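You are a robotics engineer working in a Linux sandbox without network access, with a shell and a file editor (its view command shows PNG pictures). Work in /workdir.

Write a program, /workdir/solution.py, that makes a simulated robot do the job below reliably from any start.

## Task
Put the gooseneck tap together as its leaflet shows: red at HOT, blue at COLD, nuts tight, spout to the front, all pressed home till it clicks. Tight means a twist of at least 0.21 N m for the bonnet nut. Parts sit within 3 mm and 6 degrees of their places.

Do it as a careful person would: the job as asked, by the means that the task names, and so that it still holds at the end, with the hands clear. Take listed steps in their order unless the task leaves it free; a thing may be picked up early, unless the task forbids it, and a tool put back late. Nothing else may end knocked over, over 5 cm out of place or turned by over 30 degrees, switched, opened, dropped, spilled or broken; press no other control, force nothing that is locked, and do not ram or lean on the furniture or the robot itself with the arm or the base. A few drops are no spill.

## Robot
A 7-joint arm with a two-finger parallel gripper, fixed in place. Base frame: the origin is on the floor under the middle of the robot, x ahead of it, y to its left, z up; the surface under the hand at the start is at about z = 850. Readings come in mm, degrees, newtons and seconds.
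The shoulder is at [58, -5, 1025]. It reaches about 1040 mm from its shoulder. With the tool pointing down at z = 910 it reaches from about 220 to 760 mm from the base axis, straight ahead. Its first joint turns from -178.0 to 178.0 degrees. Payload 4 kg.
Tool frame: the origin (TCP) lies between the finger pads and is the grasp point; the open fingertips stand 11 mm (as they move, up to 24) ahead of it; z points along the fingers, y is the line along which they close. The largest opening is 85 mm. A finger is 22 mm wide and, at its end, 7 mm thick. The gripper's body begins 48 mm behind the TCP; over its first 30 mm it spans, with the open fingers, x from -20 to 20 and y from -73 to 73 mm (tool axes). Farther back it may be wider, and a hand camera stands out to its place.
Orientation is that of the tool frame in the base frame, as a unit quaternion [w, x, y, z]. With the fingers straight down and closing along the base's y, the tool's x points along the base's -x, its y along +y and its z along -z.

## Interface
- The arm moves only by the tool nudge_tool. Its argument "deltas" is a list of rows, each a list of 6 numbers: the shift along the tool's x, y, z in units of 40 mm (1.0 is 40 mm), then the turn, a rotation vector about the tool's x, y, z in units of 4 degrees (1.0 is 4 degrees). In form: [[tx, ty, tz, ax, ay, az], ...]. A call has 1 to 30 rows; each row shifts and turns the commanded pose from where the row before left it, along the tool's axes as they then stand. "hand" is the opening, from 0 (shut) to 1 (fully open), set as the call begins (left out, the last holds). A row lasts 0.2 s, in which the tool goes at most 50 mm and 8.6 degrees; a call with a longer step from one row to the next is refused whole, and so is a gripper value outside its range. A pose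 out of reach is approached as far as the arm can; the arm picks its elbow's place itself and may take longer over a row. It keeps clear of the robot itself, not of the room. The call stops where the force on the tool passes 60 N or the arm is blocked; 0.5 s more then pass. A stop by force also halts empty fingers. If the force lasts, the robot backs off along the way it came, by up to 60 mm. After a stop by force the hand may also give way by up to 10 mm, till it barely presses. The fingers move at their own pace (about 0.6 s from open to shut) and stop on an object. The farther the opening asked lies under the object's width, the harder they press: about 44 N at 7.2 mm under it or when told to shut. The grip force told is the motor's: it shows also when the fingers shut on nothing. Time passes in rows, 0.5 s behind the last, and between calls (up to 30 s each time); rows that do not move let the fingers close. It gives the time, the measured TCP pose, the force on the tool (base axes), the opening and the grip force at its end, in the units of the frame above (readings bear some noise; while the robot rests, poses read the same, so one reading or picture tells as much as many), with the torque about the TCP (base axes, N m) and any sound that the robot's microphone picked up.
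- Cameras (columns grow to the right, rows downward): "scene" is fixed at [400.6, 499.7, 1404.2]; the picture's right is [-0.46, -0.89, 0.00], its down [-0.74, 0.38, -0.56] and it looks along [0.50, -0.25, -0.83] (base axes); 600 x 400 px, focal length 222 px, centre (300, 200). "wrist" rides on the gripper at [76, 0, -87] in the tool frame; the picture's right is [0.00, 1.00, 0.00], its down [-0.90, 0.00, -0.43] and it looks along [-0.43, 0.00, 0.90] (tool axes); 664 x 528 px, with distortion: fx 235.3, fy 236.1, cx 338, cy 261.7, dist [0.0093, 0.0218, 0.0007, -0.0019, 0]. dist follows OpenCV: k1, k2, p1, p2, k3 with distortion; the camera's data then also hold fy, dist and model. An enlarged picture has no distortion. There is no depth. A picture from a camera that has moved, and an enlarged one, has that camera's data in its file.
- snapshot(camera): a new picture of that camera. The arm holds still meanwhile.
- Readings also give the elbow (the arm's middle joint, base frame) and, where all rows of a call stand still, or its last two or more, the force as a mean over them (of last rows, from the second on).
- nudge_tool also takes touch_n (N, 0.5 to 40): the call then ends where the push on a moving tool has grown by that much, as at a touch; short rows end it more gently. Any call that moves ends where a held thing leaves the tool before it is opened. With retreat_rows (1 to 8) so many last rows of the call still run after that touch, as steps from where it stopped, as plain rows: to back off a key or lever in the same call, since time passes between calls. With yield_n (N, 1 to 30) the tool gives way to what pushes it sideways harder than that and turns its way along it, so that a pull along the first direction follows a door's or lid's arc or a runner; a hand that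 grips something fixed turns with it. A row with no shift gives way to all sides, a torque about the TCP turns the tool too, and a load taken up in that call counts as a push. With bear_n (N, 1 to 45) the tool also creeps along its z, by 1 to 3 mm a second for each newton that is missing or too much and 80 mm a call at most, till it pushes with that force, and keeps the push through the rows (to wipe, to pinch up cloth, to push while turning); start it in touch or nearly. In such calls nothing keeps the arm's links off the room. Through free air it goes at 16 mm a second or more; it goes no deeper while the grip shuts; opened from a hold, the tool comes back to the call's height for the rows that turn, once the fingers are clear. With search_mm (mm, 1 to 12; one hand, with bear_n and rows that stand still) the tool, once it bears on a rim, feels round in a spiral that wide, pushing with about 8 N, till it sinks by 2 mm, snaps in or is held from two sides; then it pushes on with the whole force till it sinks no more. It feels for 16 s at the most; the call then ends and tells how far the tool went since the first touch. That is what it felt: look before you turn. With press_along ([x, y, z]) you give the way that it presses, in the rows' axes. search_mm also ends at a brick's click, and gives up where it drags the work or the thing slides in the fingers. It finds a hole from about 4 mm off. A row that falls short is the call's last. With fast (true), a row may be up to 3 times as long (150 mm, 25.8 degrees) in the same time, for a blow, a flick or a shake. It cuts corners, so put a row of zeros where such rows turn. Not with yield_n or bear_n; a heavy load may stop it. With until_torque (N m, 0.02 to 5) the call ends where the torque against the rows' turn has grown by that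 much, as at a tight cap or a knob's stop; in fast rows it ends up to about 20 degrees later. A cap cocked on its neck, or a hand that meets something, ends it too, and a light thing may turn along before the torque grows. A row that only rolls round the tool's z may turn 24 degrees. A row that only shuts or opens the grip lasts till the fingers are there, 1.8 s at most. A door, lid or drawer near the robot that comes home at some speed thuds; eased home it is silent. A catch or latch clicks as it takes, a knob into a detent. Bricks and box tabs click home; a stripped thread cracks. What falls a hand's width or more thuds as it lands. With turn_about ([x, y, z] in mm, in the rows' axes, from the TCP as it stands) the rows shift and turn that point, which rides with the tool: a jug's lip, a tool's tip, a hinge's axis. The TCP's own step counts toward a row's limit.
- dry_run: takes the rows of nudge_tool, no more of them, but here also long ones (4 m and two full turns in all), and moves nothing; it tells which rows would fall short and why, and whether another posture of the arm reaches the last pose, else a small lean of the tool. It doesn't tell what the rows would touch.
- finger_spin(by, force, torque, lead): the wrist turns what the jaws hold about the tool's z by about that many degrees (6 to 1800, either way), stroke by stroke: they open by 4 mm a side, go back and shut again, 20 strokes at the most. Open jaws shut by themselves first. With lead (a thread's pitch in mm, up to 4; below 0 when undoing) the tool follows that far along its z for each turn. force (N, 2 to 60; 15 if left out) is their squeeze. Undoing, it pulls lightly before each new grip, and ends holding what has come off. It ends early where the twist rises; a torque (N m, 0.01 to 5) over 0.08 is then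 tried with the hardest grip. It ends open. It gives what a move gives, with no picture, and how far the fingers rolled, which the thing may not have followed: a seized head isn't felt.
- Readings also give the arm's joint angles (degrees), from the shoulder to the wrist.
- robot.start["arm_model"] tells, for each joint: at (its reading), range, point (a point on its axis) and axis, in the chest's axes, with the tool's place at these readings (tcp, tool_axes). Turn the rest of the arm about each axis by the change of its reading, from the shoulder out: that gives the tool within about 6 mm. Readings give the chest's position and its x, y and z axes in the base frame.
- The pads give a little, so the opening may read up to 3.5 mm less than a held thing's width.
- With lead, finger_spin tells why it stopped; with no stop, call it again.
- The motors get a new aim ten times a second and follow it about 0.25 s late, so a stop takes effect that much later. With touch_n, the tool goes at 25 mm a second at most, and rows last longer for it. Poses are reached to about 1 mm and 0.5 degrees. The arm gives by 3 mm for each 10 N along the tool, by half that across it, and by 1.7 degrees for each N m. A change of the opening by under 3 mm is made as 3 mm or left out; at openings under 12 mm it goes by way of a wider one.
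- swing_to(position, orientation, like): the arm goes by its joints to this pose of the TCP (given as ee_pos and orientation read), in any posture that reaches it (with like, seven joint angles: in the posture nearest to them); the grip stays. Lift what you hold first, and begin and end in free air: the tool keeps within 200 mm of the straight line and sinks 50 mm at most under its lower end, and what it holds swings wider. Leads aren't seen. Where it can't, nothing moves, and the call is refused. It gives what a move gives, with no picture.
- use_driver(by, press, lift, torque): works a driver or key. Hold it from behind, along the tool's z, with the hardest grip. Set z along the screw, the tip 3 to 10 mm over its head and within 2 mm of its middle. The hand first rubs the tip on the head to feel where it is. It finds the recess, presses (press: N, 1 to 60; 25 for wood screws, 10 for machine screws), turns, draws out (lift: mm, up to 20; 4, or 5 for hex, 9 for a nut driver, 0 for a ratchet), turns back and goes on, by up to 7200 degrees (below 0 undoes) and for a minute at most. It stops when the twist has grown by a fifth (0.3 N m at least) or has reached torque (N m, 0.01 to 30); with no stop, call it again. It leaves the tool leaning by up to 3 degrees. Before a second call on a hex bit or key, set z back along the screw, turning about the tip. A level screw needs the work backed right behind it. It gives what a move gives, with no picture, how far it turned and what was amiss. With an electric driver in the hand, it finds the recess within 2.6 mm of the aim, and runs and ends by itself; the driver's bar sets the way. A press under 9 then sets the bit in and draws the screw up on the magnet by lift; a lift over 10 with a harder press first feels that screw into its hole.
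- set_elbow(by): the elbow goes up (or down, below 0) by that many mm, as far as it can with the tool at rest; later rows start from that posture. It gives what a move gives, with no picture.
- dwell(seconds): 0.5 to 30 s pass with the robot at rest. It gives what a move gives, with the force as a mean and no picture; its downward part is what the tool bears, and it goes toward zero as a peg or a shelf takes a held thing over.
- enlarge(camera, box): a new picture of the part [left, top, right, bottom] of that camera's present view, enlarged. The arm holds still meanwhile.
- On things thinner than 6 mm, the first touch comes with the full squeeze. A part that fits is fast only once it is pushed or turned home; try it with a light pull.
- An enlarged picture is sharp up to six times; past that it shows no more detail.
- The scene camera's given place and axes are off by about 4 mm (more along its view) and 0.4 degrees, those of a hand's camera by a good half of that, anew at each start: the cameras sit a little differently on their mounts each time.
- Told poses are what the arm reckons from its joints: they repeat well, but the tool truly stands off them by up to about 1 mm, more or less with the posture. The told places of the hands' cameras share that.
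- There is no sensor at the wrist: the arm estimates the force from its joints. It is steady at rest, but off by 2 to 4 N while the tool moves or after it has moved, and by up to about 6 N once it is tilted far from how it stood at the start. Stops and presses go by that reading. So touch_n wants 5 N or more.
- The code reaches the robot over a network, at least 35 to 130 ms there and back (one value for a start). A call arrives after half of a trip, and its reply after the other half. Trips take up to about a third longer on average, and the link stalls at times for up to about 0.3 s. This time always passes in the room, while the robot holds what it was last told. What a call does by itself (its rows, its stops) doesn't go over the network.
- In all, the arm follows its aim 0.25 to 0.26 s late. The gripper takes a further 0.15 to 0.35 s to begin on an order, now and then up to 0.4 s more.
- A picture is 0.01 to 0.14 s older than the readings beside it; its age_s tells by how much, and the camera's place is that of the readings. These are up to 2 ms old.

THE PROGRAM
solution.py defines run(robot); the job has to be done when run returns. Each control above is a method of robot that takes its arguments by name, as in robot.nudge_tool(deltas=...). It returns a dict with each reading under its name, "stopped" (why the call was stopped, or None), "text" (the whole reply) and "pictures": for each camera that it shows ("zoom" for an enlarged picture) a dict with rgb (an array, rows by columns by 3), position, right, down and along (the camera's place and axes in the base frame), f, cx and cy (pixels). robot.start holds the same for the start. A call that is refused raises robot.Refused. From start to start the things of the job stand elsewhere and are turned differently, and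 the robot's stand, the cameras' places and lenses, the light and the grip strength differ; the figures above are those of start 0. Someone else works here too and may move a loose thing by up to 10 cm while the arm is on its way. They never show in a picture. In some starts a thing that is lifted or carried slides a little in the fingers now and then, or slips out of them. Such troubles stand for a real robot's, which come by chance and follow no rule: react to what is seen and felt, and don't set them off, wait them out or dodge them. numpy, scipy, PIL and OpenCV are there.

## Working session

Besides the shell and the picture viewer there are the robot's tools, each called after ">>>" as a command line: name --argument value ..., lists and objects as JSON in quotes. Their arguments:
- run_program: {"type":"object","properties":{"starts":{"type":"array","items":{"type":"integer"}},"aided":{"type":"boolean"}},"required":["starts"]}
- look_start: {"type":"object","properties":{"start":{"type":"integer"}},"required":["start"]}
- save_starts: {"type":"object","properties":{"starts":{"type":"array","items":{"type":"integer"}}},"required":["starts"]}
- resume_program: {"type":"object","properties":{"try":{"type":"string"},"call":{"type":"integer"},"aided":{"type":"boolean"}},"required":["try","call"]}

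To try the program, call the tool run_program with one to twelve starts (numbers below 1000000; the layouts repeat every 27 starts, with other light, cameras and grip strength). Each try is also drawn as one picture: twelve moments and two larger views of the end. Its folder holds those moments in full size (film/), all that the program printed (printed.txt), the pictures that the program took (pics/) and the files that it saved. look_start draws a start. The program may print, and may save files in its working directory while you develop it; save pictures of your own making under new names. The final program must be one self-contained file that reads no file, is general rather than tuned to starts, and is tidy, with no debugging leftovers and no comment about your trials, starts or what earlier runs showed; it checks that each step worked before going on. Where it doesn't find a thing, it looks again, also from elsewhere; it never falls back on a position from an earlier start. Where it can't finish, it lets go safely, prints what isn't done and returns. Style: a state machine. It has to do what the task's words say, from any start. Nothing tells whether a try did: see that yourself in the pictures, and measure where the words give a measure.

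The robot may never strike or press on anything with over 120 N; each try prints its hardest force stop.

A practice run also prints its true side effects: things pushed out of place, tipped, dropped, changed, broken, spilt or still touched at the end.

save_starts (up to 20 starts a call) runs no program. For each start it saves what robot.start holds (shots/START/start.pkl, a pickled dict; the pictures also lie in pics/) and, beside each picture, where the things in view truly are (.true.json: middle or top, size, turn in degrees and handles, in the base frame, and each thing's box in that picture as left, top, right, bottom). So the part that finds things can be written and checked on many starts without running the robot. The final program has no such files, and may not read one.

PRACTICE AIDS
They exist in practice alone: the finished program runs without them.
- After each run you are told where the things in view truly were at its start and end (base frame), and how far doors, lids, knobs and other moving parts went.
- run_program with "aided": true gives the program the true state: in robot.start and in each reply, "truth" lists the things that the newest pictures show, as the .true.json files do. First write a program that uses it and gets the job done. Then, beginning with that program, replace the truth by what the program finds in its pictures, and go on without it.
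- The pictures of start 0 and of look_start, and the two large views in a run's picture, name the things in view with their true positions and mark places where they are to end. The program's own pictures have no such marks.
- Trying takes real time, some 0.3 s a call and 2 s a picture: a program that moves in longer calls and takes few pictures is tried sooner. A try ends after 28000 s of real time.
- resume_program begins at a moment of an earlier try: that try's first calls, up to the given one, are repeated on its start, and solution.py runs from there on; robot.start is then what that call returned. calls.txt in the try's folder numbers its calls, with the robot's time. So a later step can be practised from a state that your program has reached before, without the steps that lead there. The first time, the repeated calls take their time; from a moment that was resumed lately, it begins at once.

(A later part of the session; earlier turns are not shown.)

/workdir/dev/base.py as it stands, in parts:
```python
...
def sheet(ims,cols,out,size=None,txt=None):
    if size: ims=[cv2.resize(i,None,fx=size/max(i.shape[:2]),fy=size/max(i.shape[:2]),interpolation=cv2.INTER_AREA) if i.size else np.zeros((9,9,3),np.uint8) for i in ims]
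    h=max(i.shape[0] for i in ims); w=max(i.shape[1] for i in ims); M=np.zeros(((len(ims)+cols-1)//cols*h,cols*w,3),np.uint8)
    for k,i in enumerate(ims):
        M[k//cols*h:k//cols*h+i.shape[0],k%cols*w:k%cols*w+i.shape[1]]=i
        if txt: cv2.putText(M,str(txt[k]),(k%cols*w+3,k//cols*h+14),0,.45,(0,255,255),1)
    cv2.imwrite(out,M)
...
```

>>> run_program --starts '[77,78,79,80,81,82,83,84,85,86,87,88]'

```text
start 77: the program ran to its end; ended at 1036 s after 425 calls; force stops 0; side effects: none; picture: runs/033_start77/film.png
truly, at the start (base frame, mm): tap body middle [541.0, 119.0, 885.0], turned -23.0 degrees; hot cartridge middle [378.0, 273.0, 881.0], turned -64.0 degrees; bell cover middle [609.0, 424.0, 877.0], turned 22.0 degrees; cold cartridge middle [409.0, 355.0, 886.0], turned 26.0 degrees; bell cover middle [599.0, 518.0, 877.0], turned 142.0 degrees; drain pull rod middle [471.0, 511.0, 894.0], turned -86.0 degrees; bonnet nut middle [503.0, 365.0, 862.0], turned 57.0 degrees; cross handle middle [434.0, -20.0, 863.0], turned -117.0 degrees; hot button middle [571.0, -246.0, 862.0], turned -103.0 degrees; bonnet nut middle [508.0, 478.0, 862.0], turned 7.0 degrees; cross handle middle [399.0, -198.0, 867.0], turned 13.0 degrees; gooseneck spout middle [578.0, -144.0, 924.0], turned 0.0 degrees
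truly, at the end (base frame, mm): tap body middle [541.0, 119.0, 885.0], turned -23.0 degrees; bell cover middle [496.0, 139.0, 914.0], turned -2.0 degrees; bell cover middle [588.0, 99.0, 914.0], turned 64.0 degrees; drain pull rod middle [549.0, 137.0, 931.0], turned -79.0 degrees; cross handle middle [495.0, 140.0, 952.0], turned -113.0 degrees; hot button middle [495.0, 140.0, 966.0], turned -90.0 degrees; cross handle middle [588.0, 99.0, 952.0], turned 157.0 degrees; cold button middle [588.0, 99.0, 966.0], turned 54.0 degrees; gooseneck spout middle [528.0, 90.0, 962.0], turned -24.0 degrees; gooseneck tap leaflet middle [765.0, 140.0, 983.0], turned -90.0 degrees; tap parts tray middle [514.0, 443.0, 864.0], turned -86.0 degrees; tap trim tray middle [500.0, -160.0, 863.0], turned -90.0 degrees
truly, parts that move: saturday lid of the weekly pill box turns from 0 (shut) to 120 (open) degrees: -0 at the start, -0 to -0 on the way, -0 at the end; uv sanitizer start button slides from 0 (shut) to 3 (open) mm: -0 at the start, -0 to -0 on the way, -0 at the end; uv sanitizer lid turns from 0 (shut) to 105 (open) degrees: -0 at the start, -0 to -0 on the way, -0 at the end
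The tap is put together.

start 78: the program ran to its end; ended at 856 s after 347 calls; force stops 0; side effects: none; picture: runs/033_start78/film.png
truly, at the start (base frame, mm): tap body middle [503.0, 181.0, 885.0], turned 72.0 degrees; hot cartridge middle [375.0, 244.0, 881.0], turned -174.0 degrees; bell cover middle [354.0, 521.0, 877.0], turned 107.0 degrees; cold cartridge middle [414.0, 435.0, 886.0], turned -12.0 degrees; bell cover middle [543.0, 362.0, 877.0], turned -64.0 degrees; drain pull rod middle [411.0, 510.0, 894.0], turned -90.0 degrees; bonnet nut middle [450.0, 365.0, 862.0], turned -90.0 degrees; cross handle middle [455.0, -97.0, 867.0], turned 180.0 degrees; hot button middle [412.0, -259.0, 862.0], turned 11.0 degrees; bonnet nut middle [469.0, 493.0, 862.0], turned -96.0 degrees; cross handle middle [338.0, -49.0, 867.0], turned -174.0 degrees; cold button middle [464.0, -205.0, 862.0], turned 172.0 degrees; gooseneck spout middle [528.0, -144.0, 924.0], turned 0.0 degrees; tap parts tray middle [450.0, 440.0, 864.0], turned -90.0 degrees
truly, at the end (base frame, mm): tap body middle [503.0, 181.0, 885.0], turned 72.0 degrees; bell cover middle [488.0, 134.0, 914.0], turned 90.0 degrees; cold cartridge middle [519.0, 230.0, 923.0], turned 73.0 degrees; bell cover middle [519.0, 230.0, 914.0], turned -28.0 degrees; drain pull rod middle [484.0, 189.0, 931.0], turned -90.0 degrees; cross handle middle [450.0, -100.0, 867.0], turned 179.0 degrees; hot button middle [346.0, -230.0, 864.0], turned 145.0 degrees; bonnet nut middle [519.0, 230.0, 919.0], turned -114.0 degrees; cross handle middle [488.0, 133.0, 952.0], turned 163.0 degrees; cold button middle [465.0, -196.0, 862.0], turned 170.0 degrees; gooseneck spout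 middle [534.0, 172.0, 962.0], turned 73.0 degrees; tap trim tray middle [464.0, -154.0, 863.0], turned -93.0 degrees; gooseneck tap leaflet middle [701.0, 101.0, 983.0], turned -89.0 degrees; gold ring middle [642.0, -325.0, 857.0], turned 90.0 degrees; jewelry tray middle [670.0, -400.0, 858.0], turned -90.0 degrees; uv sanitizer middle [900.0, -130.0, 882.0], turned -90.0 degrees
truly, parts that move: saturday lid of the weekly pill box turns from 0 (shut) to 120 (open) degrees: -0 at the start, -0 to -0 on the way, -0 at the end; friday lid of the weekly pill box turns from 0 (shut) to 120 (open) degrees: -0 at the start, -0 to -0 on the way, -0 at the end
Stopped, because the part is not to be seen in the hand. Not done: cross handle, hot button, cold button.

start 79: the program ran to its end; ended at 1015 s after 414 calls; force stops 0; side effects: none; picture: runs/033_start79/film.png
truly, at the start (base frame, mm): tap body middle [488.0, 131.0, 885.0], turned -169.0 degrees; hot cartridge middle [356.0, 109.0, 881.0], turned 139.0 degrees; bell cover middle [525.0, 243.0, 877.0], turned -169.0 degrees; cold cartridge middle [341.0, 327.0, 886.0], turned -31.0 degrees; bell cover middle [548.0, 425.0, 877.0], turned -37.0 degrees; drain pull rod middle [409.0, 411.0, 894.0], turned -90.0 degrees; bonnet nut middle [450.0, 265.0, 862.0], turned -90.0 degrees; cross handle middle [381.0, -120.0, 867.0], turned -41.0 degrees; hot button middle [490.0, -317.0, 862.0], turned -11.0 degrees; bonnet nut middle [458.0, 390.0, 862.0], turned 147.0 degrees; cross handle middle [394.0, -277.0, 867.0], turned -179.0 degrees; cold button middle [485.0, -237.0, 862.0], turned -129.0 degrees; gooseneck spout middle [529.0, -240.0, 924.0], turned -9.0 degrees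; tap trim tray middle [450.0, -243.0, 863.0], turned -99.0 degrees; gooseneck tap leaflet middle [715.0, 40.0, 983.0], turned -90.0 degrees
truly, at the end (base frame, mm): tap body middle [488.0, 132.0, 885.0], turned -169.0 degrees; bell cover middle [538.0, 142.0, 914.0], turned -138.0 degrees; bell cover middle [438.0, 122.0, 914.0], turned -44.0 degrees; drain pull rod middle [493.0, 110.0, 931.0], turned -95.0 degrees; cross handle middle [538.0, 141.0, 952.0], turned -79.0 degrees; hot button middle [538.0, 141.0, 966.0], turned 54.0 degrees; cross handle middle [438.0, 122.0, 952.0], turned 101.0 degrees; cold button middle [438.0, 122.0, 966.0], turned -83.0 degrees; gooseneck spout middle [482.0, 163.0, 962.0], turned -169.0 degrees; gooseneck tap leaflet middle [715.0, 40.0, 983.0], turned -90.0 degrees; tap parts tray middle [450.0, 340.0, 864.0], turned -90.0 degrees; tap trim tray middle [450.0, -243.0, 863.0], turned -99.0 degrees
truly, parts that move: saturday lid of the weekly pill box turns from 0 (shut) to 120 (open) degrees: -0 at the start, -0 to -0 on the way, -0 at the end; friday lid of the weekly pill box turns from 0 (shut) to 120 (open) degrees: -0 at the start, -0 to -0 on the way, -0 at the end; thursday lid of the weekly pill box turns from 0 (shut) to 120 (open) degrees: -0 at the start, -0 to -0 on the way, -0 at the end
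The tap is put together.

start 80: the program ran to its end; ended at 1069 s after 458 calls; force stops 0; side effects: none; picture: runs/033_start80/film.png
truly, at the start (base frame, mm): tap body middle [541.0, 128.0, 885.0], turned 178.0 degrees; hot cartridge middle [508.0, 315.0, 881.0], turned -159.0 degrees; bell cover middle [656.0, 566.0, 877.0], turned 34.0 degrees; cold cartridge middle [466.0, 269.0, 881.0], turned 93.0 degrees; bell cover middle [579.0, 557.0, 877.0], turned 95.0 degrees; bonnet nut middle [563.0, 417.0, 862.0], turned -93.0 degrees; cross handle middle [600.0, -9.0, 867.0], turned -40.0 degrees; hot button middle [407.0, -145.0, 859.0], turned -91.0 degrees; bonnet nut middle [567.0, 487.0, 862.0], turned -93.0 degrees; cross handle middle [536.0, -181.0, 867.0], turned -166.0 degrees; cold button middle [557.0, -116.0, 863.0], turned 38.0 degrees; gooseneck spout middle [630.0, -111.0, 924.0], turned -3.0 degrees
truly, at the end (base frame, mm): tap body middle [541.0, 128.0, 885.0], turned 178.0 degrees; bell cover middle [491.0, 130.0, 914.0], turned -59.0 degrees; bell cover middle [592.0, 127.0, 914.0], turned -69.0 degrees; drain pull rod middle [540.0, 107.0, 931.0], turned -92.0 degrees; cross handle middle [490.0, 130.0, 952.0], turned -2.0 degrees; hot button middle [592.0, 127.0, 966.0], turned 81.0 degrees; cross handle middle [592.0, 127.0, 952.0], turned 178.0 degrees; cold button middle [490.0, 130.0, 966.0], turned 17.0 degrees; gooseneck spout middle [541.0, 161.0, 962.0], turned 178.0 degrees; gooseneck tap leaflet middle [815.0, 190.0, 983.0], turned -90.0 degrees; tap parts tray middle [567.0, 492.0, 864.0], turned -93.0 degrees
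truly, parts that move: saturday lid of the weekly pill box turns from 0 (shut) to 120 (open) degrees: -0 at the start, -0 to -0 on the way, -0 at the end; uv sanitizer start button slides from 0 (shut) to 3 (open) mm: -0 at the start, -0 to -0 on the way, -0 at the end
The tap is put together.

start 81: the program ran to its end; ended at 1118 s after 469 calls; force stops 0; side effects: none; picture: runs/033_start81/film.png
truly, at the start (base frame, mm): tap body middle [548.0, 195.0, 885.0], turned 61.0 degrees; hot cartridge middle [414.0, 434.0, 886.0], turned 151.0 degrees; bell cover middle [568.0, 507.0, 877.0], turned 155.0 degrees; cold cartridge middle [398.0, 247.0, 881.0], turned 138.0 degrees; bell cover middle [543.0, 592.0, 877.0], turned 67.0 degrees; drain pull rod middle [461.0, 560.0, 894.0], turned -90.0 degrees; bonnet nut middle [500.0, 415.0, 862.0], turned -90.0 degrees; cross handle middle [449.0, -11.0, 867.0], turned -143.0 degrees; bonnet nut middle [500.0, 485.0, 862.0], turned -90.0 degrees; cross handle middle [363.0, -128.0, 863.0], turned -21.0 degrees; gooseneck spout middle [576.0, -91.0, 924.0], turned 0.0 degrees
truly, at the end (base frame, mm): tap body middle [548.0, 196.0, 885.0], turned 61.0 degrees; bell cover middle [524.0, 152.0, 914.0], turned 163.0 degrees; bell cover middle [574.0, 239.0, 914.0], turned 74.0 degrees; drain pull rod middle [531.0, 205.0, 931.0], turned -84.0 degrees; cross handle middle [573.0, 240.0, 952.0], turned -119.0 degrees; hot button middle [524.0, 151.0, 966.0], turned -107.0 degrees; cross handle middle [524.0, 151.0, 952.0], turned -120.0 degrees; cold button middle [573.0, 240.0, 966.0], turned -97.0 degrees; gooseneck spout middle [577.0, 180.0, 962.0], turned 62.0 degrees; gooseneck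 tap leaflet middle [765.0, 190.0, 983.0], turned -90.0 degrees; tap parts tray middle [500.0, 490.0, 864.0], turned -90.0 degrees
truly, parts that move: saturday lid of the weekly pill box turns from 0 (shut) to 120 (open) degrees: -0 at the start, -0 to -0 on the way, -0 at the end; friday lid of the weekly pill box turns from 0 (shut) to 120 (open) degrees: -0 at the start, -0 to -0 on the way, -0 at the end; uv sanitizer lid turns from 0 (shut) to 105 (open) degrees: -0 at the start, -0 to -0 on the way, -0 at the end; thursday lid of the weekly pill box turns from 0 (shut) to 120 (open) degrees: -0 at the start, -0 to -0 on the way, -0 at the end; wednesday lid of the weekly pill box turns from 0 (shut) to 120 (open) degrees: -0 at the start, -0 to -0 on the way, -0 at the end; battery tester button slides from 0 (shut) to 3 (open) mm: -0 at the start, -0 to -0 on the way, -0 at the end
The tap is put together.

start 82: the program ran to its end; ended at 924 s after 388 calls; force stops 0; side effects: none; picture: runs/033_start82/film.png
truly, at the start (base frame, mm): tap body middle [577.0, 83.0, 885.0], turned 124.0 degrees; hot cartridge middle [451.0, 269.0, 886.0], turned -82.0 degrees; bell cover middle [649.0, 300.0, 877.0], turned -156.0 degrees; cold cartridge middle [495.0, 307.0, 886.0], turned -4.0 degrees; bell cover middle [646.0, 439.0, 877.0], turned 159.0 degrees; drain pull rod middle [509.0, 410.0, 894.0], turned -90.0 degrees; bonnet nut middle [540.0, 285.0, 862.0], turned 109.0 degrees; cross handle middle [428.0, -140.0, 863.0], turned 21.0 degrees; hot button middle [635.0, -351.0, 862.0], turned 153.0 degrees; bonnet nut middle [550.0, 335.0, 862.0], turned -90.0 degrees; cross handle middle [505.0, -198.0, 867.0], turned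 -91.0 degrees; cold button middle [494.0, -349.0, 862.0], turned 77.0 degrees; gooseneck spout middle [629.0, -270.0, 924.0], turned -2.0 degrees; tap trim tray middle [550.0, -284.0, 863.0], turned -92.0 degrees
truly, at the end (base frame, mm): tap body middle [577.0, 83.0, 885.0], turned 124.0 degrees; bell cover middle [607.0, 40.0, 914.0], turned 166.0 degrees; bell cover middle [549.0, 125.0, 914.0], turned -166.0 degrees; drain pull rod middle [558.0, 71.0, 931.0], turned -92.0 degrees; cross handle middle [606.0, 41.0, 952.0], turned -146.0 degrees; hot button middle [606.0, 41.0, 966.0], turned 133.0 degrees; cross handle middle [549.0, 125.0, 952.0], turned 34.0 degrees; cold button middle [548.0, 125.0, 966.0], turned 75.0 degrees; gooseneck spout middle [604.0, 101.0, 962.0], turned 124.0 degrees; gooseneck tap leaflet middle [812.0, 79.0, 983.0], turned -91.0 degrees; tap trim tray middle [550.0, -283.0, 863.0], turned -92.0 degrees
truly, parts that move: saturday lid of the weekly pill box turns from 0 (shut) to 120 (open) degrees: -0 at the start, -0 to -0 on the way, -0 at the end; friday lid of the weekly pill box turns from 0 (shut) to 120 (open) degrees: -0 at the start, -0 to -0 on the way, -0 at the end; uv sanitizer start button slides from 0 (shut) to 3 (open) mm: -0 at the start, -0 to -0 on the way, -0 at the end
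The tap is put together.

start 83: the program ran to its end; ended at 2422 s after 646 calls; force stops 0; side effects: faucet bell on the floor; picture: runs/033_start83/film.png
truly, at the start (base frame, mm): tap body middle [583.0, 109.0, 885.0], turned -104.0 degrees; hot cartridge middle [377.0, 192.0, 881.0], turned 39.0 degrees; bell cover middle [596.0, 358.0, 877.0], turned -54.0 degrees; cold cartridge middle [456.0, 284.0, 881.0], turned -52.0 degrees; bell cover middle [582.0, 511.0, 877.0], turned 113.0 degrees; drain pull rod middle [461.0, 510.0, 894.0], turned -90.0 degrees; bonnet nut middle [500.0, 365.0, 862.0], turned -90.0 degrees; cross handle middle [428.0, -85.0, 867.0], turned -90.0 degrees; hot button middle [358.0, -42.0, 859.0], turned -92.0 degrees; bonnet nut middle [509.0, 513.0, 862.0], turned -172.0 degrees; cross handle middle [470.0, -218.0, 867.0], turned -41.0 degrees; cold button middle [478.0, -10.0, 859.0], turned -175.0 degrees; gooseneck spout middle [578.0, -144.0, 924.0], turned 0.0 degrees; tap parts tray middle [500.0, 440.0, 864.0], turned -90.0 degrees
truly, at the end (base frame, mm): tap body middle [583.0, 109.0, 885.0], turned -104.0 degrees; bell cover middle [596.0, 158.0, 914.0], turned -13.0 degrees; bell cover middle [24.0, 548.0, 22.0], turned -160.0 degrees; drain pull rod middle [461.0, 510.0, 894.0], turned -90.0 degrees; cross handle middle [428.0, -85.0, 867.0], turned -90.0 degrees; hot button middle [358.0, -42.0, 859.0], turned -92.0 degrees; bonnet nut middle [571.0, 60.0, 919.0], turned 173.0 degrees; cross handle middle [470.0, -218.0, 867.0], turned -41.0 degrees; cold button middle [478.0, -10.0, 859.0], turned -175.0 degrees; gooseneck spout middle [578.0, -144.0, 924.0], turned 0.0 degrees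; tap trim tray middle [500.0, -160.0, 863.0], turned -90.0 degrees
truly, parts that move: saturday lid of the weekly pill box turns from 0 (shut) to 120 (open) degrees: -0 at the start, -0 to -0 on the way, -0 at the end; friday lid of the weekly pill box turns from 0 (shut) to 120 (open) degrees: -0 at the start, -0 to -0 on the way, -0 at the end; uv sanitizer lid turns from 0 (shut) to 105 (open) degrees: -0 at the start, -0 to -0 on the way, -0 at the end; thursday lid of the weekly pill box turns from 0 (shut) to 120 (open) degrees: -0 at the start, -0 to -0 on the way, -0 at the end
Stopped, because the bell cover is not to be found. Not done: bell cover, pull rod, spout, cross handle, cross handle, hot button, cold button.

start 84: the program ran to its end; ended at 962 s after 390 calls; force stops 0; side effects: none; picture: runs/033_start84/film.png
truly, at the start (base frame, mm): tap body middle [536.0, 119.0, 885.0], turned 10.0 degrees; hot cartridge middle [523.0, 391.0, 886.0], turned 162.0 degrees; bell cover middle [661.0, 332.0, 877.0], turned -148.0 degrees; cold cartridge middle [430.0, 326.0, 881.0], turned 82.0 degrees; bell cover middle [609.0, 511.0, 877.0], turned -88.0 degrees; drain pull rod middle [530.0, 507.0, 894.0], turned -91.0 degrees; bonnet nut middle [566.0, 361.0, 862.0], turned -91.0 degrees; cross handle middle [528.0, -264.0, 867.0], turned -164.0 degrees; hot button middle [462.0, -256.0, 862.0], turned 0.0 degrees; bonnet nut middle [586.0, 433.0, 862.0], turned -19.0 degrees; cross handle middle [546.0, -53.0, 867.0], turned 52.0 degrees; cold button middle [427.0, -165.0, 866.0], turned -82.0 degrees; gooseneck spout middle [630.0, -154.0, 924.0], turned -3.0 degrees; tap parts tray middle [568.0, 436.0, 864.0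], turned -91.0 degrees
truly, at the end (base frame, mm): tap body middle [536.0, 120.0, 885.0], turned 9.0 degrees; bell cover middle [485.0, 112.0, 914.0], turned -158.0 degrees; bell cover middle [587.0, 127.0, 914.0], turned -77.0 degrees; drain pull rod middle [534.0, 139.0, 931.0], turned -98.0 degrees; cross handle middle [586.0, 127.0, 952.0], turned -81.0 degrees; hot button middle [486.0, 112.0, 966.0], turned 45.0 degrees; cross handle middle [486.0, 112.0, 952.0], turned -82.0 degrees; cold button middle [586.0, 127.0, 966.0], turned -129.0 degrees; gooseneck spout middle [541.0, 88.0, 962.0], turned 8.0 degrees; tap trim tray middle [551.0, -165.0, 863.0], turned -93.0 degrees; gooseneck tap leaflet middle [813.0, 141.0, 983.0], turned -90.0 degrees
truly, parts that move: saturday lid of the weekly pill box turns from 0 (shut) to 120 (open) degrees: -0 at the start, -0 to -0 on the way, -0 at the end; friday lid of the weekly pill box turns from 0 (shut) to 120 (open) degrees: -0 at the start, -0 to -0 on the way, -0 at the end
The tap is put together.

start 85: the program ran to its end; ended at 911 s after 387 calls; force stops 0; side effects: none; picture: runs/033_start85/film.png
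truly, at the start (base frame, mm): tap body middle [517.0, 209.0, 885.0], turned 155.0 degrees; hot cartridge middle [377.0, 183.0, 881.0], turned -144.0 degrees; bell cover middle [578.0, 415.0, 877.0], turned -90.0 degrees; cold cartridge middle [362.0, 299.0, 881.0], turned 130.0 degrees; bell cover middle [542.0, 538.0, 877.0], turned -90.0 degrees; drain pull rod middle [461.0, 560.0, 894.0], turned -90.0 degrees; bonnet nut middle [500.0, 415.0, 862.0], turned -90.0 degrees; cross handle middle [410.0, -21.0, 867.0], turned -138.0 degrees; hot button middle [538.0, -177.0, 862.0], turned 135.0 degrees; bonnet nut middle [500.0, 485.0, 862.0], turned -90.0 degrees; cross handle middle [363.0, -161.0, 863.0], turned -83.0 degrees; cold button middle [523.0, -43.0, 862.0], turned 98.0 degrees; gooseneck spout middle [582.0, -79.0, 924.0], turned -3.0 degrees; tap trim tray middle [503.0, -91.0, 863.0], turned -93.0 degrees
truly, at the end (base frame, mm): tap body middle [517.0, 209.0, 885.0], turned 155.0 degrees; bell cover middle [565.0, 187.0, 914.0], turned -97.0 degrees; bell cover middle [471.0, 230.0, 914.0], turned -115.0 degrees; drain pull rod middle [509.0, 190.0, 931.0], turned -96.0 degrees; cross handle middle [471.0, 230.0, 952.0], turned -114.0 degrees; hot button middle [564.0, 188.0, 966.0], turned 128.0 degrees; cross handle middle [564.0, 188.0, 952.0], turned -25.0 degrees; cold button middle [471.0, 230.0, 966.0], turned 163.0 degrees; gooseneck spout middle [531.0, 238.0, 962.0], turned 155.0 degrees; gooseneck tap leaflet middle [765.0, 190.0, 983.0], turned -90.0 degrees; tap trim tray middle [503.0, -91.0, 863.0], turned -93.0 degrees
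truly, parts that move: saturday lid of the weekly pill box turns from 0 (shut) to 120 (open) degrees: -0 at the start, -0 to -0 on the way, -0 at the end; uv sanitizer lid turns from 0 (shut) to 105 (open) degrees: -0 at the start, -0 to -0 on the way, -0 at the end; friday lid of the weekly pill box turns from 0 (shut) to 120 (open) degrees: -0 at the start, -0 to -0 on the way, -0 at the end
The tap is put together.

start 86: the program ran to its end; ended at 964 s after 409 calls; force stops 0; side effects: none; picture: runs/033_start86/film.png
truly, at the start (base frame, mm): tap body middle [491.0, 68.0, 885.0], turned 77.0 degrees; hot cartridge middle [394.0, 187.0, 881.0], turned 73.0 degrees; bell cover middle [526.0, 293.0, 877.0], turned -111.0 degrees; cold cartridge middle [361.0, 80.0, 881.0], turned -147.0 degrees; bell cover middle [534.0, 386.0, 877.0], turned 25.0 degrees; drain pull rod middle [411.0, 460.0, 894.0], turned -90.0 degrees; bonnet nut middle [454.0, 328.0, 862.0], turned -117.0 degrees; cross handle middle [345.0, -233.0, 867.0], turned -24.0 degrees; hot button middle [539.0, -121.0, 862.0], turned 38.0 degrees; bonnet nut middle [450.0, 385.0, 862.0], turned -90.0 degrees; cross handle middle [433.0, -309.0, 867.0], turned -96.0 degrees; cold button middle [355.0, -311.0, 862.0], turned 163.0 degrees; gooseneck spout middle [534.0, -197.0, 924.0], turned 3.0 degrees; tap trim tray middle [456.0, -216.0, 863.0], turned -87.0 degrees; gooseneck tap leaflet middle [715.0, 90.0, 983.0], turned -90.0 degrees
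truly, at the end (base frame, mm): tap body middle [491.0, 68.0, 885.0], turned 77.0 degrees; bell cover middle [479.0, 18.0, 914.0], turned -142.0 degrees; bell cover middle [504.0, 118.0, 914.0], turned 30.0 degrees; drain pull rod middle [470.0, 73.0, 931.0], turned -87.0 degrees; cross handle middle [479.0, 18.0, 952.0], turned -14.0 degrees; hot button middle [479.0, 18.0, 966.0], turned 6.0 degrees; cross handle middle [503.0, 117.0, 952.0], turned -104.0 degrees; cold button middle [503.0, 117.0, 966.0], turned 115.0 degrees; gooseneck spout middle [522.0, 60.0, 962.0], turned 76.0 degrees; gooseneck tap leaflet middle [715.0, 90.0, 983.0], turned -90.0 degrees; tap parts tray middle [450.0, 390.0, 864.0], turned -90.0 degrees
truly, parts that move: saturday lid of the weekly pill box turns from 0 (shut) to 120 (open) degrees: -0 at the start, -0 to -0 on the way, -0 at the end; friday lid of the weekly pill box turns from 0 (shut) to 120 (open) degrees: -0 at the start, -0 to -0 on the way, -0 at the end; uv sanitizer start button slides from 0 (shut) to 3 (open) mm: -0 at the start, -0 to -0 on the way, -0 at the end
The tap is put together.

start 87: the program ran to its end; ended at 1067 s after 435 calls; force stops 0; side effects: none; picture: runs/033_start87/film.png
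truly, at the start (base frame, mm): tap body middle [614.0, 138.0, 885.0], turned -93.0 degrees; hot cartridge middle [438.0, 125.0, 881.0], turned -117.0 degrees; bell cover middle [666.0, 488.0, 877.0], turned -111.0 degrees; cold cartridge middle [520.0, 211.0, 881.0], turned 101.0 degrees; bell cover middle [593.0, 526.0, 877.0], turned 137.0 degrees; drain pull rod middle [529.0, 521.0, 894.0], turned -93.0 degrees; bonnet nut middle [560.0, 374.0, 862.0], turned -93.0 degrees; cross handle middle [502.0, -45.0, 867.0], turned 137.0 degrees; hot button middle [653.0, -206.0, 864.0], turned 84.0 degrees; bonnet nut middle [544.0, 449.0, 862.0], turned -180.0 degrees; cross handle middle [550.0, -216.0, 867.0], turned 63.0 degrees; cold button middle [611.0, -68.0, 862.0], turned 5.0 degrees; gooseneck spout middle [625.0, -150.0, 924.0], turned -4.0 degrees; tap trim tray middle [546.0, -161.0, 863.0], turned -94.0 degrees
truly, at the end (base frame, mm): tap body middle [614.0, 138.0, 885.0], turned -93.0 degrees; bell cover middle [612.0, 86.0, 914.0], turned -149.0 degrees; bell cover middle [618.0, 190.0, 914.0], turned 170.0 degrees; drain pull rod middle [635.0, 139.0, 931.0], turned -94.0 degrees; cross handle middle [617.0, 189.0, 952.0], turned 177.0 degrees; hot button middle [617.0, 189.0, 966.0], turned -165.0 degrees; cross handle middle [612.0, 87.0, 952.0], turned 87.0 degrees; cold button middle [612.0, 87.0, 966.0], turned 20.0 degrees; gooseneck spout middle [582.0, 139.0, 962.0], turned -92.0 degrees; gooseneck tap leaflet middle [815.0, 140.0, 983.0], turned -90.0 degrees; tap parts tray middle [564.0, 449.0, 864.0], turned -93.0 degrees
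truly, parts that move: saturday lid of the weekly pill box turns from 0 (shut) to 120 (open) degrees: -0 at the start, -0 to -0 on the way, -0 at the end; friday lid of the weekly pill box turns from 0 (shut) to 120 (open) degrees: -0 at the start, -0 to -0 on the way, -0 at the end; uv sanitizer start button slides from 0 (shut) to 3 (open) mm: -0 at the start, -0 to -0 on the way, -0 at the end
The tap is put together.

start 88: the program ran to its end; ended at 1122 s after 481 calls; force stops 0; side effects: none; picture: runs/033_start88/film.png
truly, at the start (base frame, mm): tap body middle [408.0, 13.0, 885.0], turned 173.0 degrees; hot cartridge middle [342.0, 324.0, 886.0], turned 123.0 degrees; bell cover middle [514.0, 306.0, 877.0], turned 45.0 degrees; cold cartridge middle [342.0, 227.0, 881.0], turned 102.0 degrees; bell cover middle [474.0, 471.0, 877.0], turned -93.0 degrees; bonnet nut middle [450.0, 315.0, 862.0], turned -90.0 degrees; cross handle middle [352.0, -171.0, 867.0], turned 87.0 degrees; hot button middle [595.0, -275.0, 859.0], turned -88.0 degrees; bonnet nut middle [431.0, 410.0, 862.0], turned -169.0 degrees; cross handle middle [468.0, -305.0, 867.0], turned -38.0 degrees; cold button middle [337.0, -35.0, 857.0], turned -152.0 degrees; gooseneck spout middle [528.0, -194.0, 924.0], turned 0.0 degrees; tap parts tray middle [450.0, 390.0, 864.0], turned -90.0 degrees
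truly, at the end (base frame, mm): tap body middle [408.0, 14.0, 885.0], turned 173.0 degrees; bell cover middle [458.0, 7.0, 914.0], turned 37.0 degrees; bell cover middle [357.0, 20.0, 914.0], turned -100.0 degrees; drain pull rod middle [404.0, -7.0, 931.0], turned -98.0 degrees; cross handle middle [458.0, 7.0, 952.0], turned 82.0 degrees; hot button middle [458.0, 7.0, 966.0], turned -132.0 degrees; cross handle middle [357.0, 20.0, 952.0], turned 82.0 degrees; cold button middle [357.0, 20.0, 966.0], turned 12.0 degrees; gooseneck spout middle [412.0, 46.0, 962.0], turned 173.0 degrees; gooseneck tap leaflet middle [709.0, 17.0, 983.0], turned -90.0 degrees; tap parts tray middle [450.0, 390.0, 864.0], turned -90.0 degrees; tap trim tray middle [450.0, -210.0, 863.0], turned -90.0 degrees
truly, parts that move: saturday lid of the weekly pill box turns from 0 (shut) to 120 (open) degrees: -0 at the start, -0 to -0 on the way, -0 at the end; friday lid of the weekly pill box turns from 0 (shut) to 120 (open) degrees: -0 at the start, -0 to -0 on the way, -0 at the end; thursday lid of the weekly pill box turns from 0 (shut) to 120 (open) degrees: -0 at the start, -0 to -0 on the way, -0 at the end; uv sanitizer lid turns from 0 (shut) to 105 (open) degrees: -0 at the start, -0 to -0 on the way, -0 at the end
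The tap is put together.
```

```bash
cd /workdir; cp solution.py dev/final_033.py; ls runs/033_start78 runs/033_start78/pics | head -12; ls runs/033_start78/pics | grep png | tail -32 | tr '\n' ' '; echo; tail -75 runs/033_start78/calls.txt | awk '{printf "%s:%s:%s ", $1,$2,substr($4,1,3)}'; echo; cat runs/033_start78/pics/$(ls runs/033_start78/pics | grep json | tail -1) | head -c 700
```

```text
runs/033_start78:
calls.txt
film
film.png
pics
printed.txt
solution.py

runs/033_start78/pics:
000_scene.json
000_scene.png
000_wrist.json
249_zoom.png 250_zoom.png 260_zoom.png 262_zoom.png 264_zoom.png 266_zoom.png 271_zoom.png 278_zoom.png 279_zoom.png 292_zoom.png 294_zoom.png 296_zoom.png 298_zoom.png 302_zoom.png 308_zoom.png 309_zoom.png 320_zoom.png 322_zoom.png 324_zoom.png 326_zoom.png 331_zoom.png 336_zoom.png 340_zoom.png 346_zoom.png 349_zoom.png 353_zoom.png 358_zoom.png 361_zoom.png 364_zoom.png 371_zoom.png 374_zoom.png 377_zoom.png 
273:703.1:enl 274:704.0:enl 275:706.3:nud 276:707.6:nud 277:708.6:nud 278:710.9:nud 279:712.3:nud 280:713.7:nud 281:715.0:nud 282:716.2:nud 283:717.6:nud 284:719.1:nud 285:719.2:enl 286:721.4:nud 287:721.5:enl 288:728.7:nud 289:728.7:enl 290:731.9:nud 291:732.0:enl 292:743.1:nud 293:745.1:nud 294:747.7:nud 295:747.7:enl 296:750.4:nud 297:756.2:nud 298:758.1:nud 299:764.6:nud 300:764.6:enl 301:767.6:nud 302:768.6:nud 303:769.9:nud 304:769.9:enl 305:773.1:nud 306:774.1:nud 307:778.2:nud 308:784.4:swi 309:784.5:enl 310:786.8:nud 311:787.8:nud 312:787.8:enl 313:790.1:nud 314:791.1:nud 315:797.1:nud 316:797.2:enl 317:800.3:nud 318:801.3:nud 319:805.3:nud 320:809.4:swi 321:809.4:enl 322:811.7:nud 323:812.7:nud 324:812.8:enl 325:815.1:nud 326:816.1:nud 327:816.1:enl 328:818.4:nud 329:819.3:nud 330:820.5:nud 331:821.3:swi 332:827.2:nud 333:827.3:enl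 334:830.2:nud 335:831.2:nud 336:831.2:enl 337:834.0:nud 338:835.0:nud 339:835.1:enl 340:837.9:nud 341:844.6:nud 342:846.4:nud 343:851.0:nud 344:852.1:nud 345:853.5:nud 346:855.2:nud 347:856.3:nud 
{"position": [479.2, 295.8, 1077.2], "right": [0.8742, 0.4855, -0.0125], "down": [0.4418, -0.7842, 0.4357], "along": [0.2018, -0.3865, -0.9], "f": 811.3, "cx": 325.9, "cy": 84.9, "age_s": 0.032}
```

View /workdir/runs/033_start78/film.png

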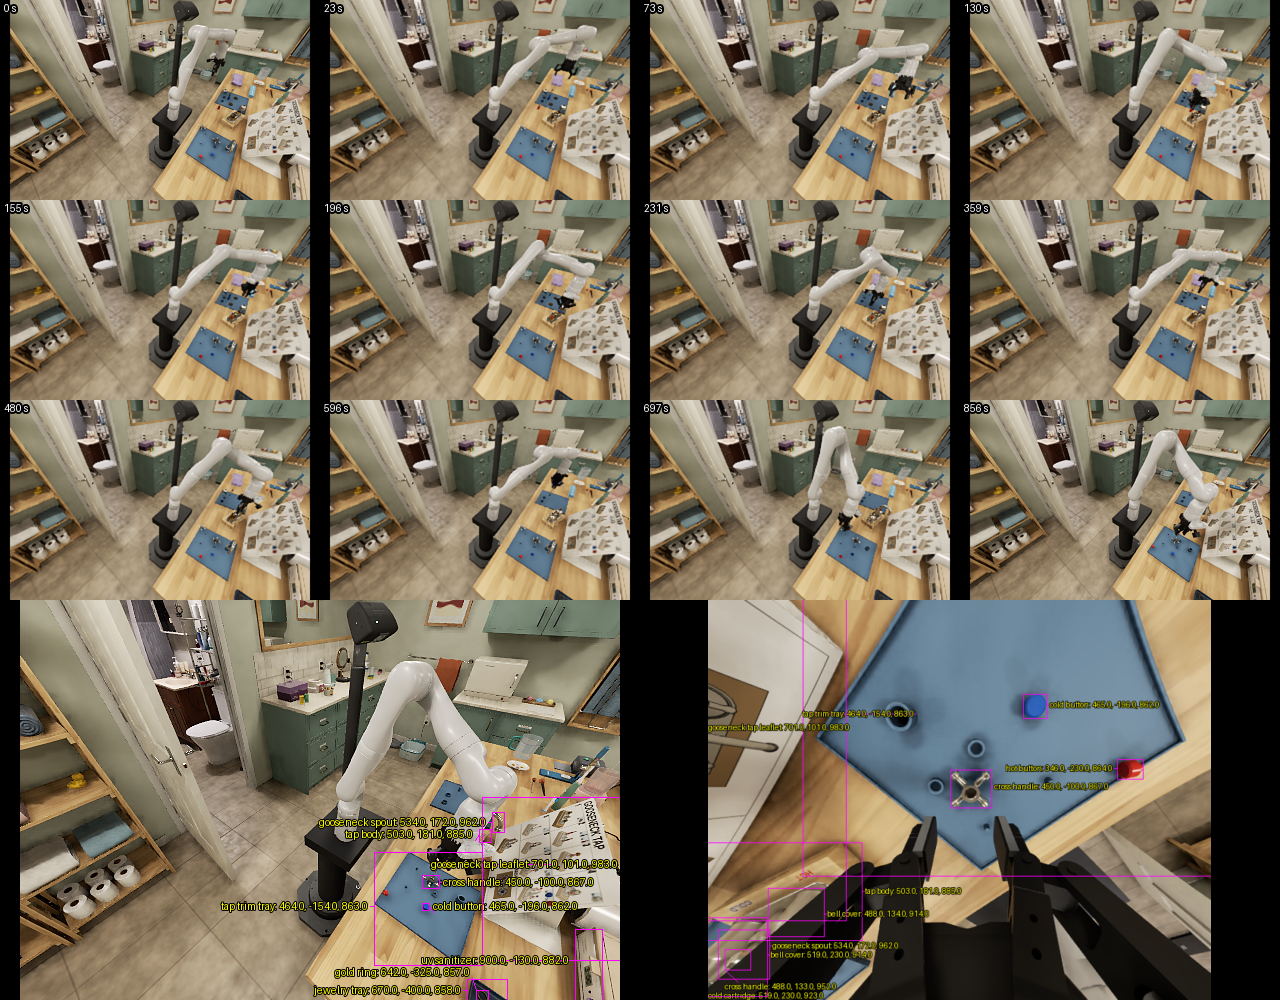

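```bash
cd /workdir/dev; python - <<'EOF'
from base import *
ns=[302,308,320,322,324,326,331,336,340,346,349,377]
sheet([cv2.imread(f'/workdir/runs/033_start78/pics/{n:03d}_zoom.png') for n in ns],4,'m1.png',400,ns)
EOF
grep -n enlarge ../runs/033_start78/calls.txt | tail -18 | awk '{printf "%s ", $1}'
```

```text
273:273 274:274 285:285 287:287 289:289 291:291 295:295 300:300 304:304 309:309 312:312 316:316 321:321 324:324 327:327 333:333 336:336 339:339 
```

View /workdir/dev/m1.png

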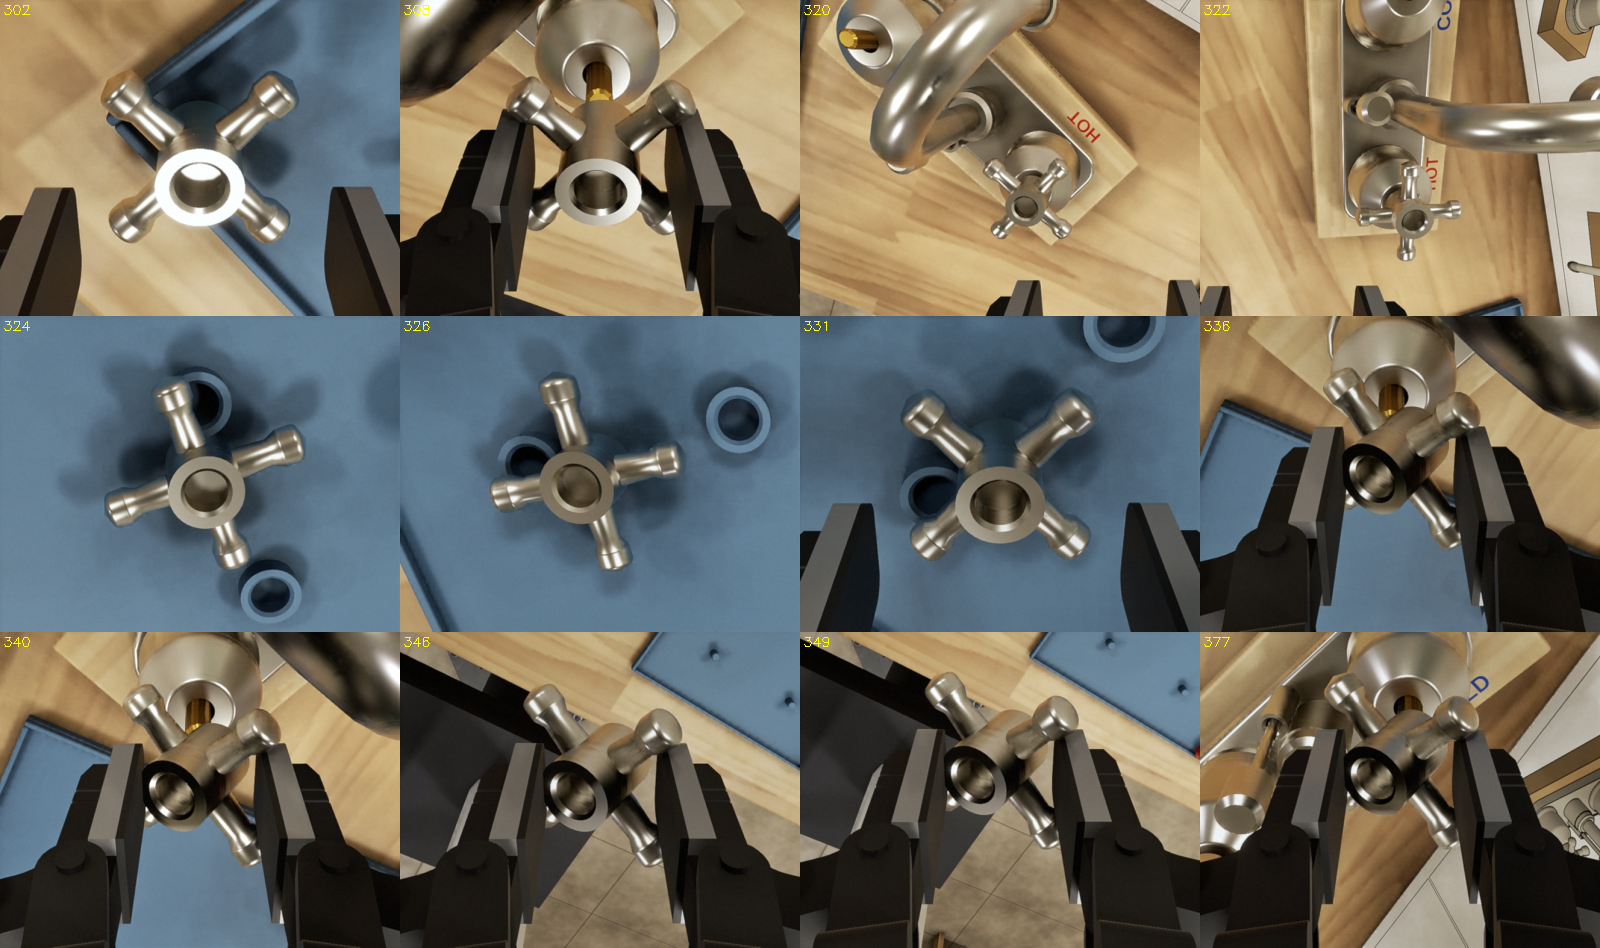

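```bash
cd /workdir/dev; ls ../runs/033_start83/pics | grep zoom.png | cut -c1-3 | tr '\n' ' ' | cut -c1-600; echo; sed -n '135,235p' ../runs/033_start83/calls.txt | awk '{printf "%s:%s:%s ", $1,$2,substr($4,1,3)}'; python - <<'EOF'
from base import *
fs=sorted(glob.glob('/workdir/runs/033_start83/pics/*_zoom.png'))[36:66]
sheet([cv2.imread(f) for f in fs],6,'m1.png',290,[f[-12:-9] for f in fs])
EOF
```

```text
005 008 010 012 015 017 019 022 026 030 032 035 037 040 043 046 052 059 060 075 077 079 082 086 092 093 108 110 113 115 119 125 126 141 143 145 148 152 158 159 168 170 172 174 190 192 194 196 200 206 207 218 220 223 225 229 238 241 243 245 247 249 251 253 255 257 260 262 265 267 270 272 274 276 279 281 288 290 292 294 296 299 301 303 305 307 309 311 314 316 318 320 323 325 327 329 335 337 340 342 344 347 350 354 357 359 364 366 373 376 381 383 385 387 389 391 393 395 398 400 402 405 407 410 414 417 420 422 424 426 429 431 433 435 437 439 441 443 445 447 450 452 454 456 459 461 466 468 470 472 

135:365.6:nud 136:367.0:nud 137:368.0:nud 138:372.5:nud 139:373.7:nud 140:374.9:nud 141:376.5:nud 142:376.6:enl 143:378.4:nud 144:378.5:enl 145:384.6:nud 146:384.8:enl 147:388.0:nud 148:388.1:enl 149:390.1:nud 150:391.0:set 151:394.3:nud 152:396.7:nud 153:398.1:nud 154:460.4:fin 155:499.5:fin 156:500.9:nud 157:501.7:nud 158:502.9:nud 159:504.1:nud 160:505.9:nud 161:506.0:enl 162:507.8:nud 163:507.9:enl 164:511.5:nud 165:511.6:enl 166:513.5:nud 167:513.6:enl 168:516.0:nud 169:517.6:nud 170:519.4:nud 171:519.5:enl 172:522.9:nud 173:524.8:nud 174:526.8:nud 175:530.8:nud 176:530.9:enl 177:531.6:enl 178:533.2:nud 179:534.6:nud 180:535.6:nud 181:536.6:nud 182:542.9:nud 183:544.3:nud 184:545.7:nud 185:547.1:nud 186:548.5:nud 187:550.3:nud 188:550.4:enl 189:552.2:nud 190:552.3:enl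 191:557.0:nud 192:557.1:enl 193:560.4:nud 194:560.5:enl 195:563.8:nud 196:566.5:nud 197:568.3:nud 198:568.4:enl 199:571.7:nud 200:573.8:nud 201:575.8:nud 202:580.7:nud 203:581.7:nud 204:583.3:nud 205:584.3:nud 206:585.5:nud 207:585.6:enl 208:588.5:nud 209:588.6:enl 210:593.1:nud 211:593.2:enl 212:595.4:nud 213:595.5:enl 214:609.7:nud 215:609.8:enl 216:611.2:nud 217:611.3:enl 218:612.9:nud 219:613.0:enl 220:614.8:nud 221:614.9:enl 222:616.7:nud 223:616.8:enl 224:618.6:nud 225:618.7:enl 226:620.6:nud 227:620.6:enl 228:622.5:nud 229:622.6:enl 230:658.1:nud 231:658.2:enl 232:662.7:nud 233:662.8:enl 234:694.6:nud 235:694.7:enl 
```

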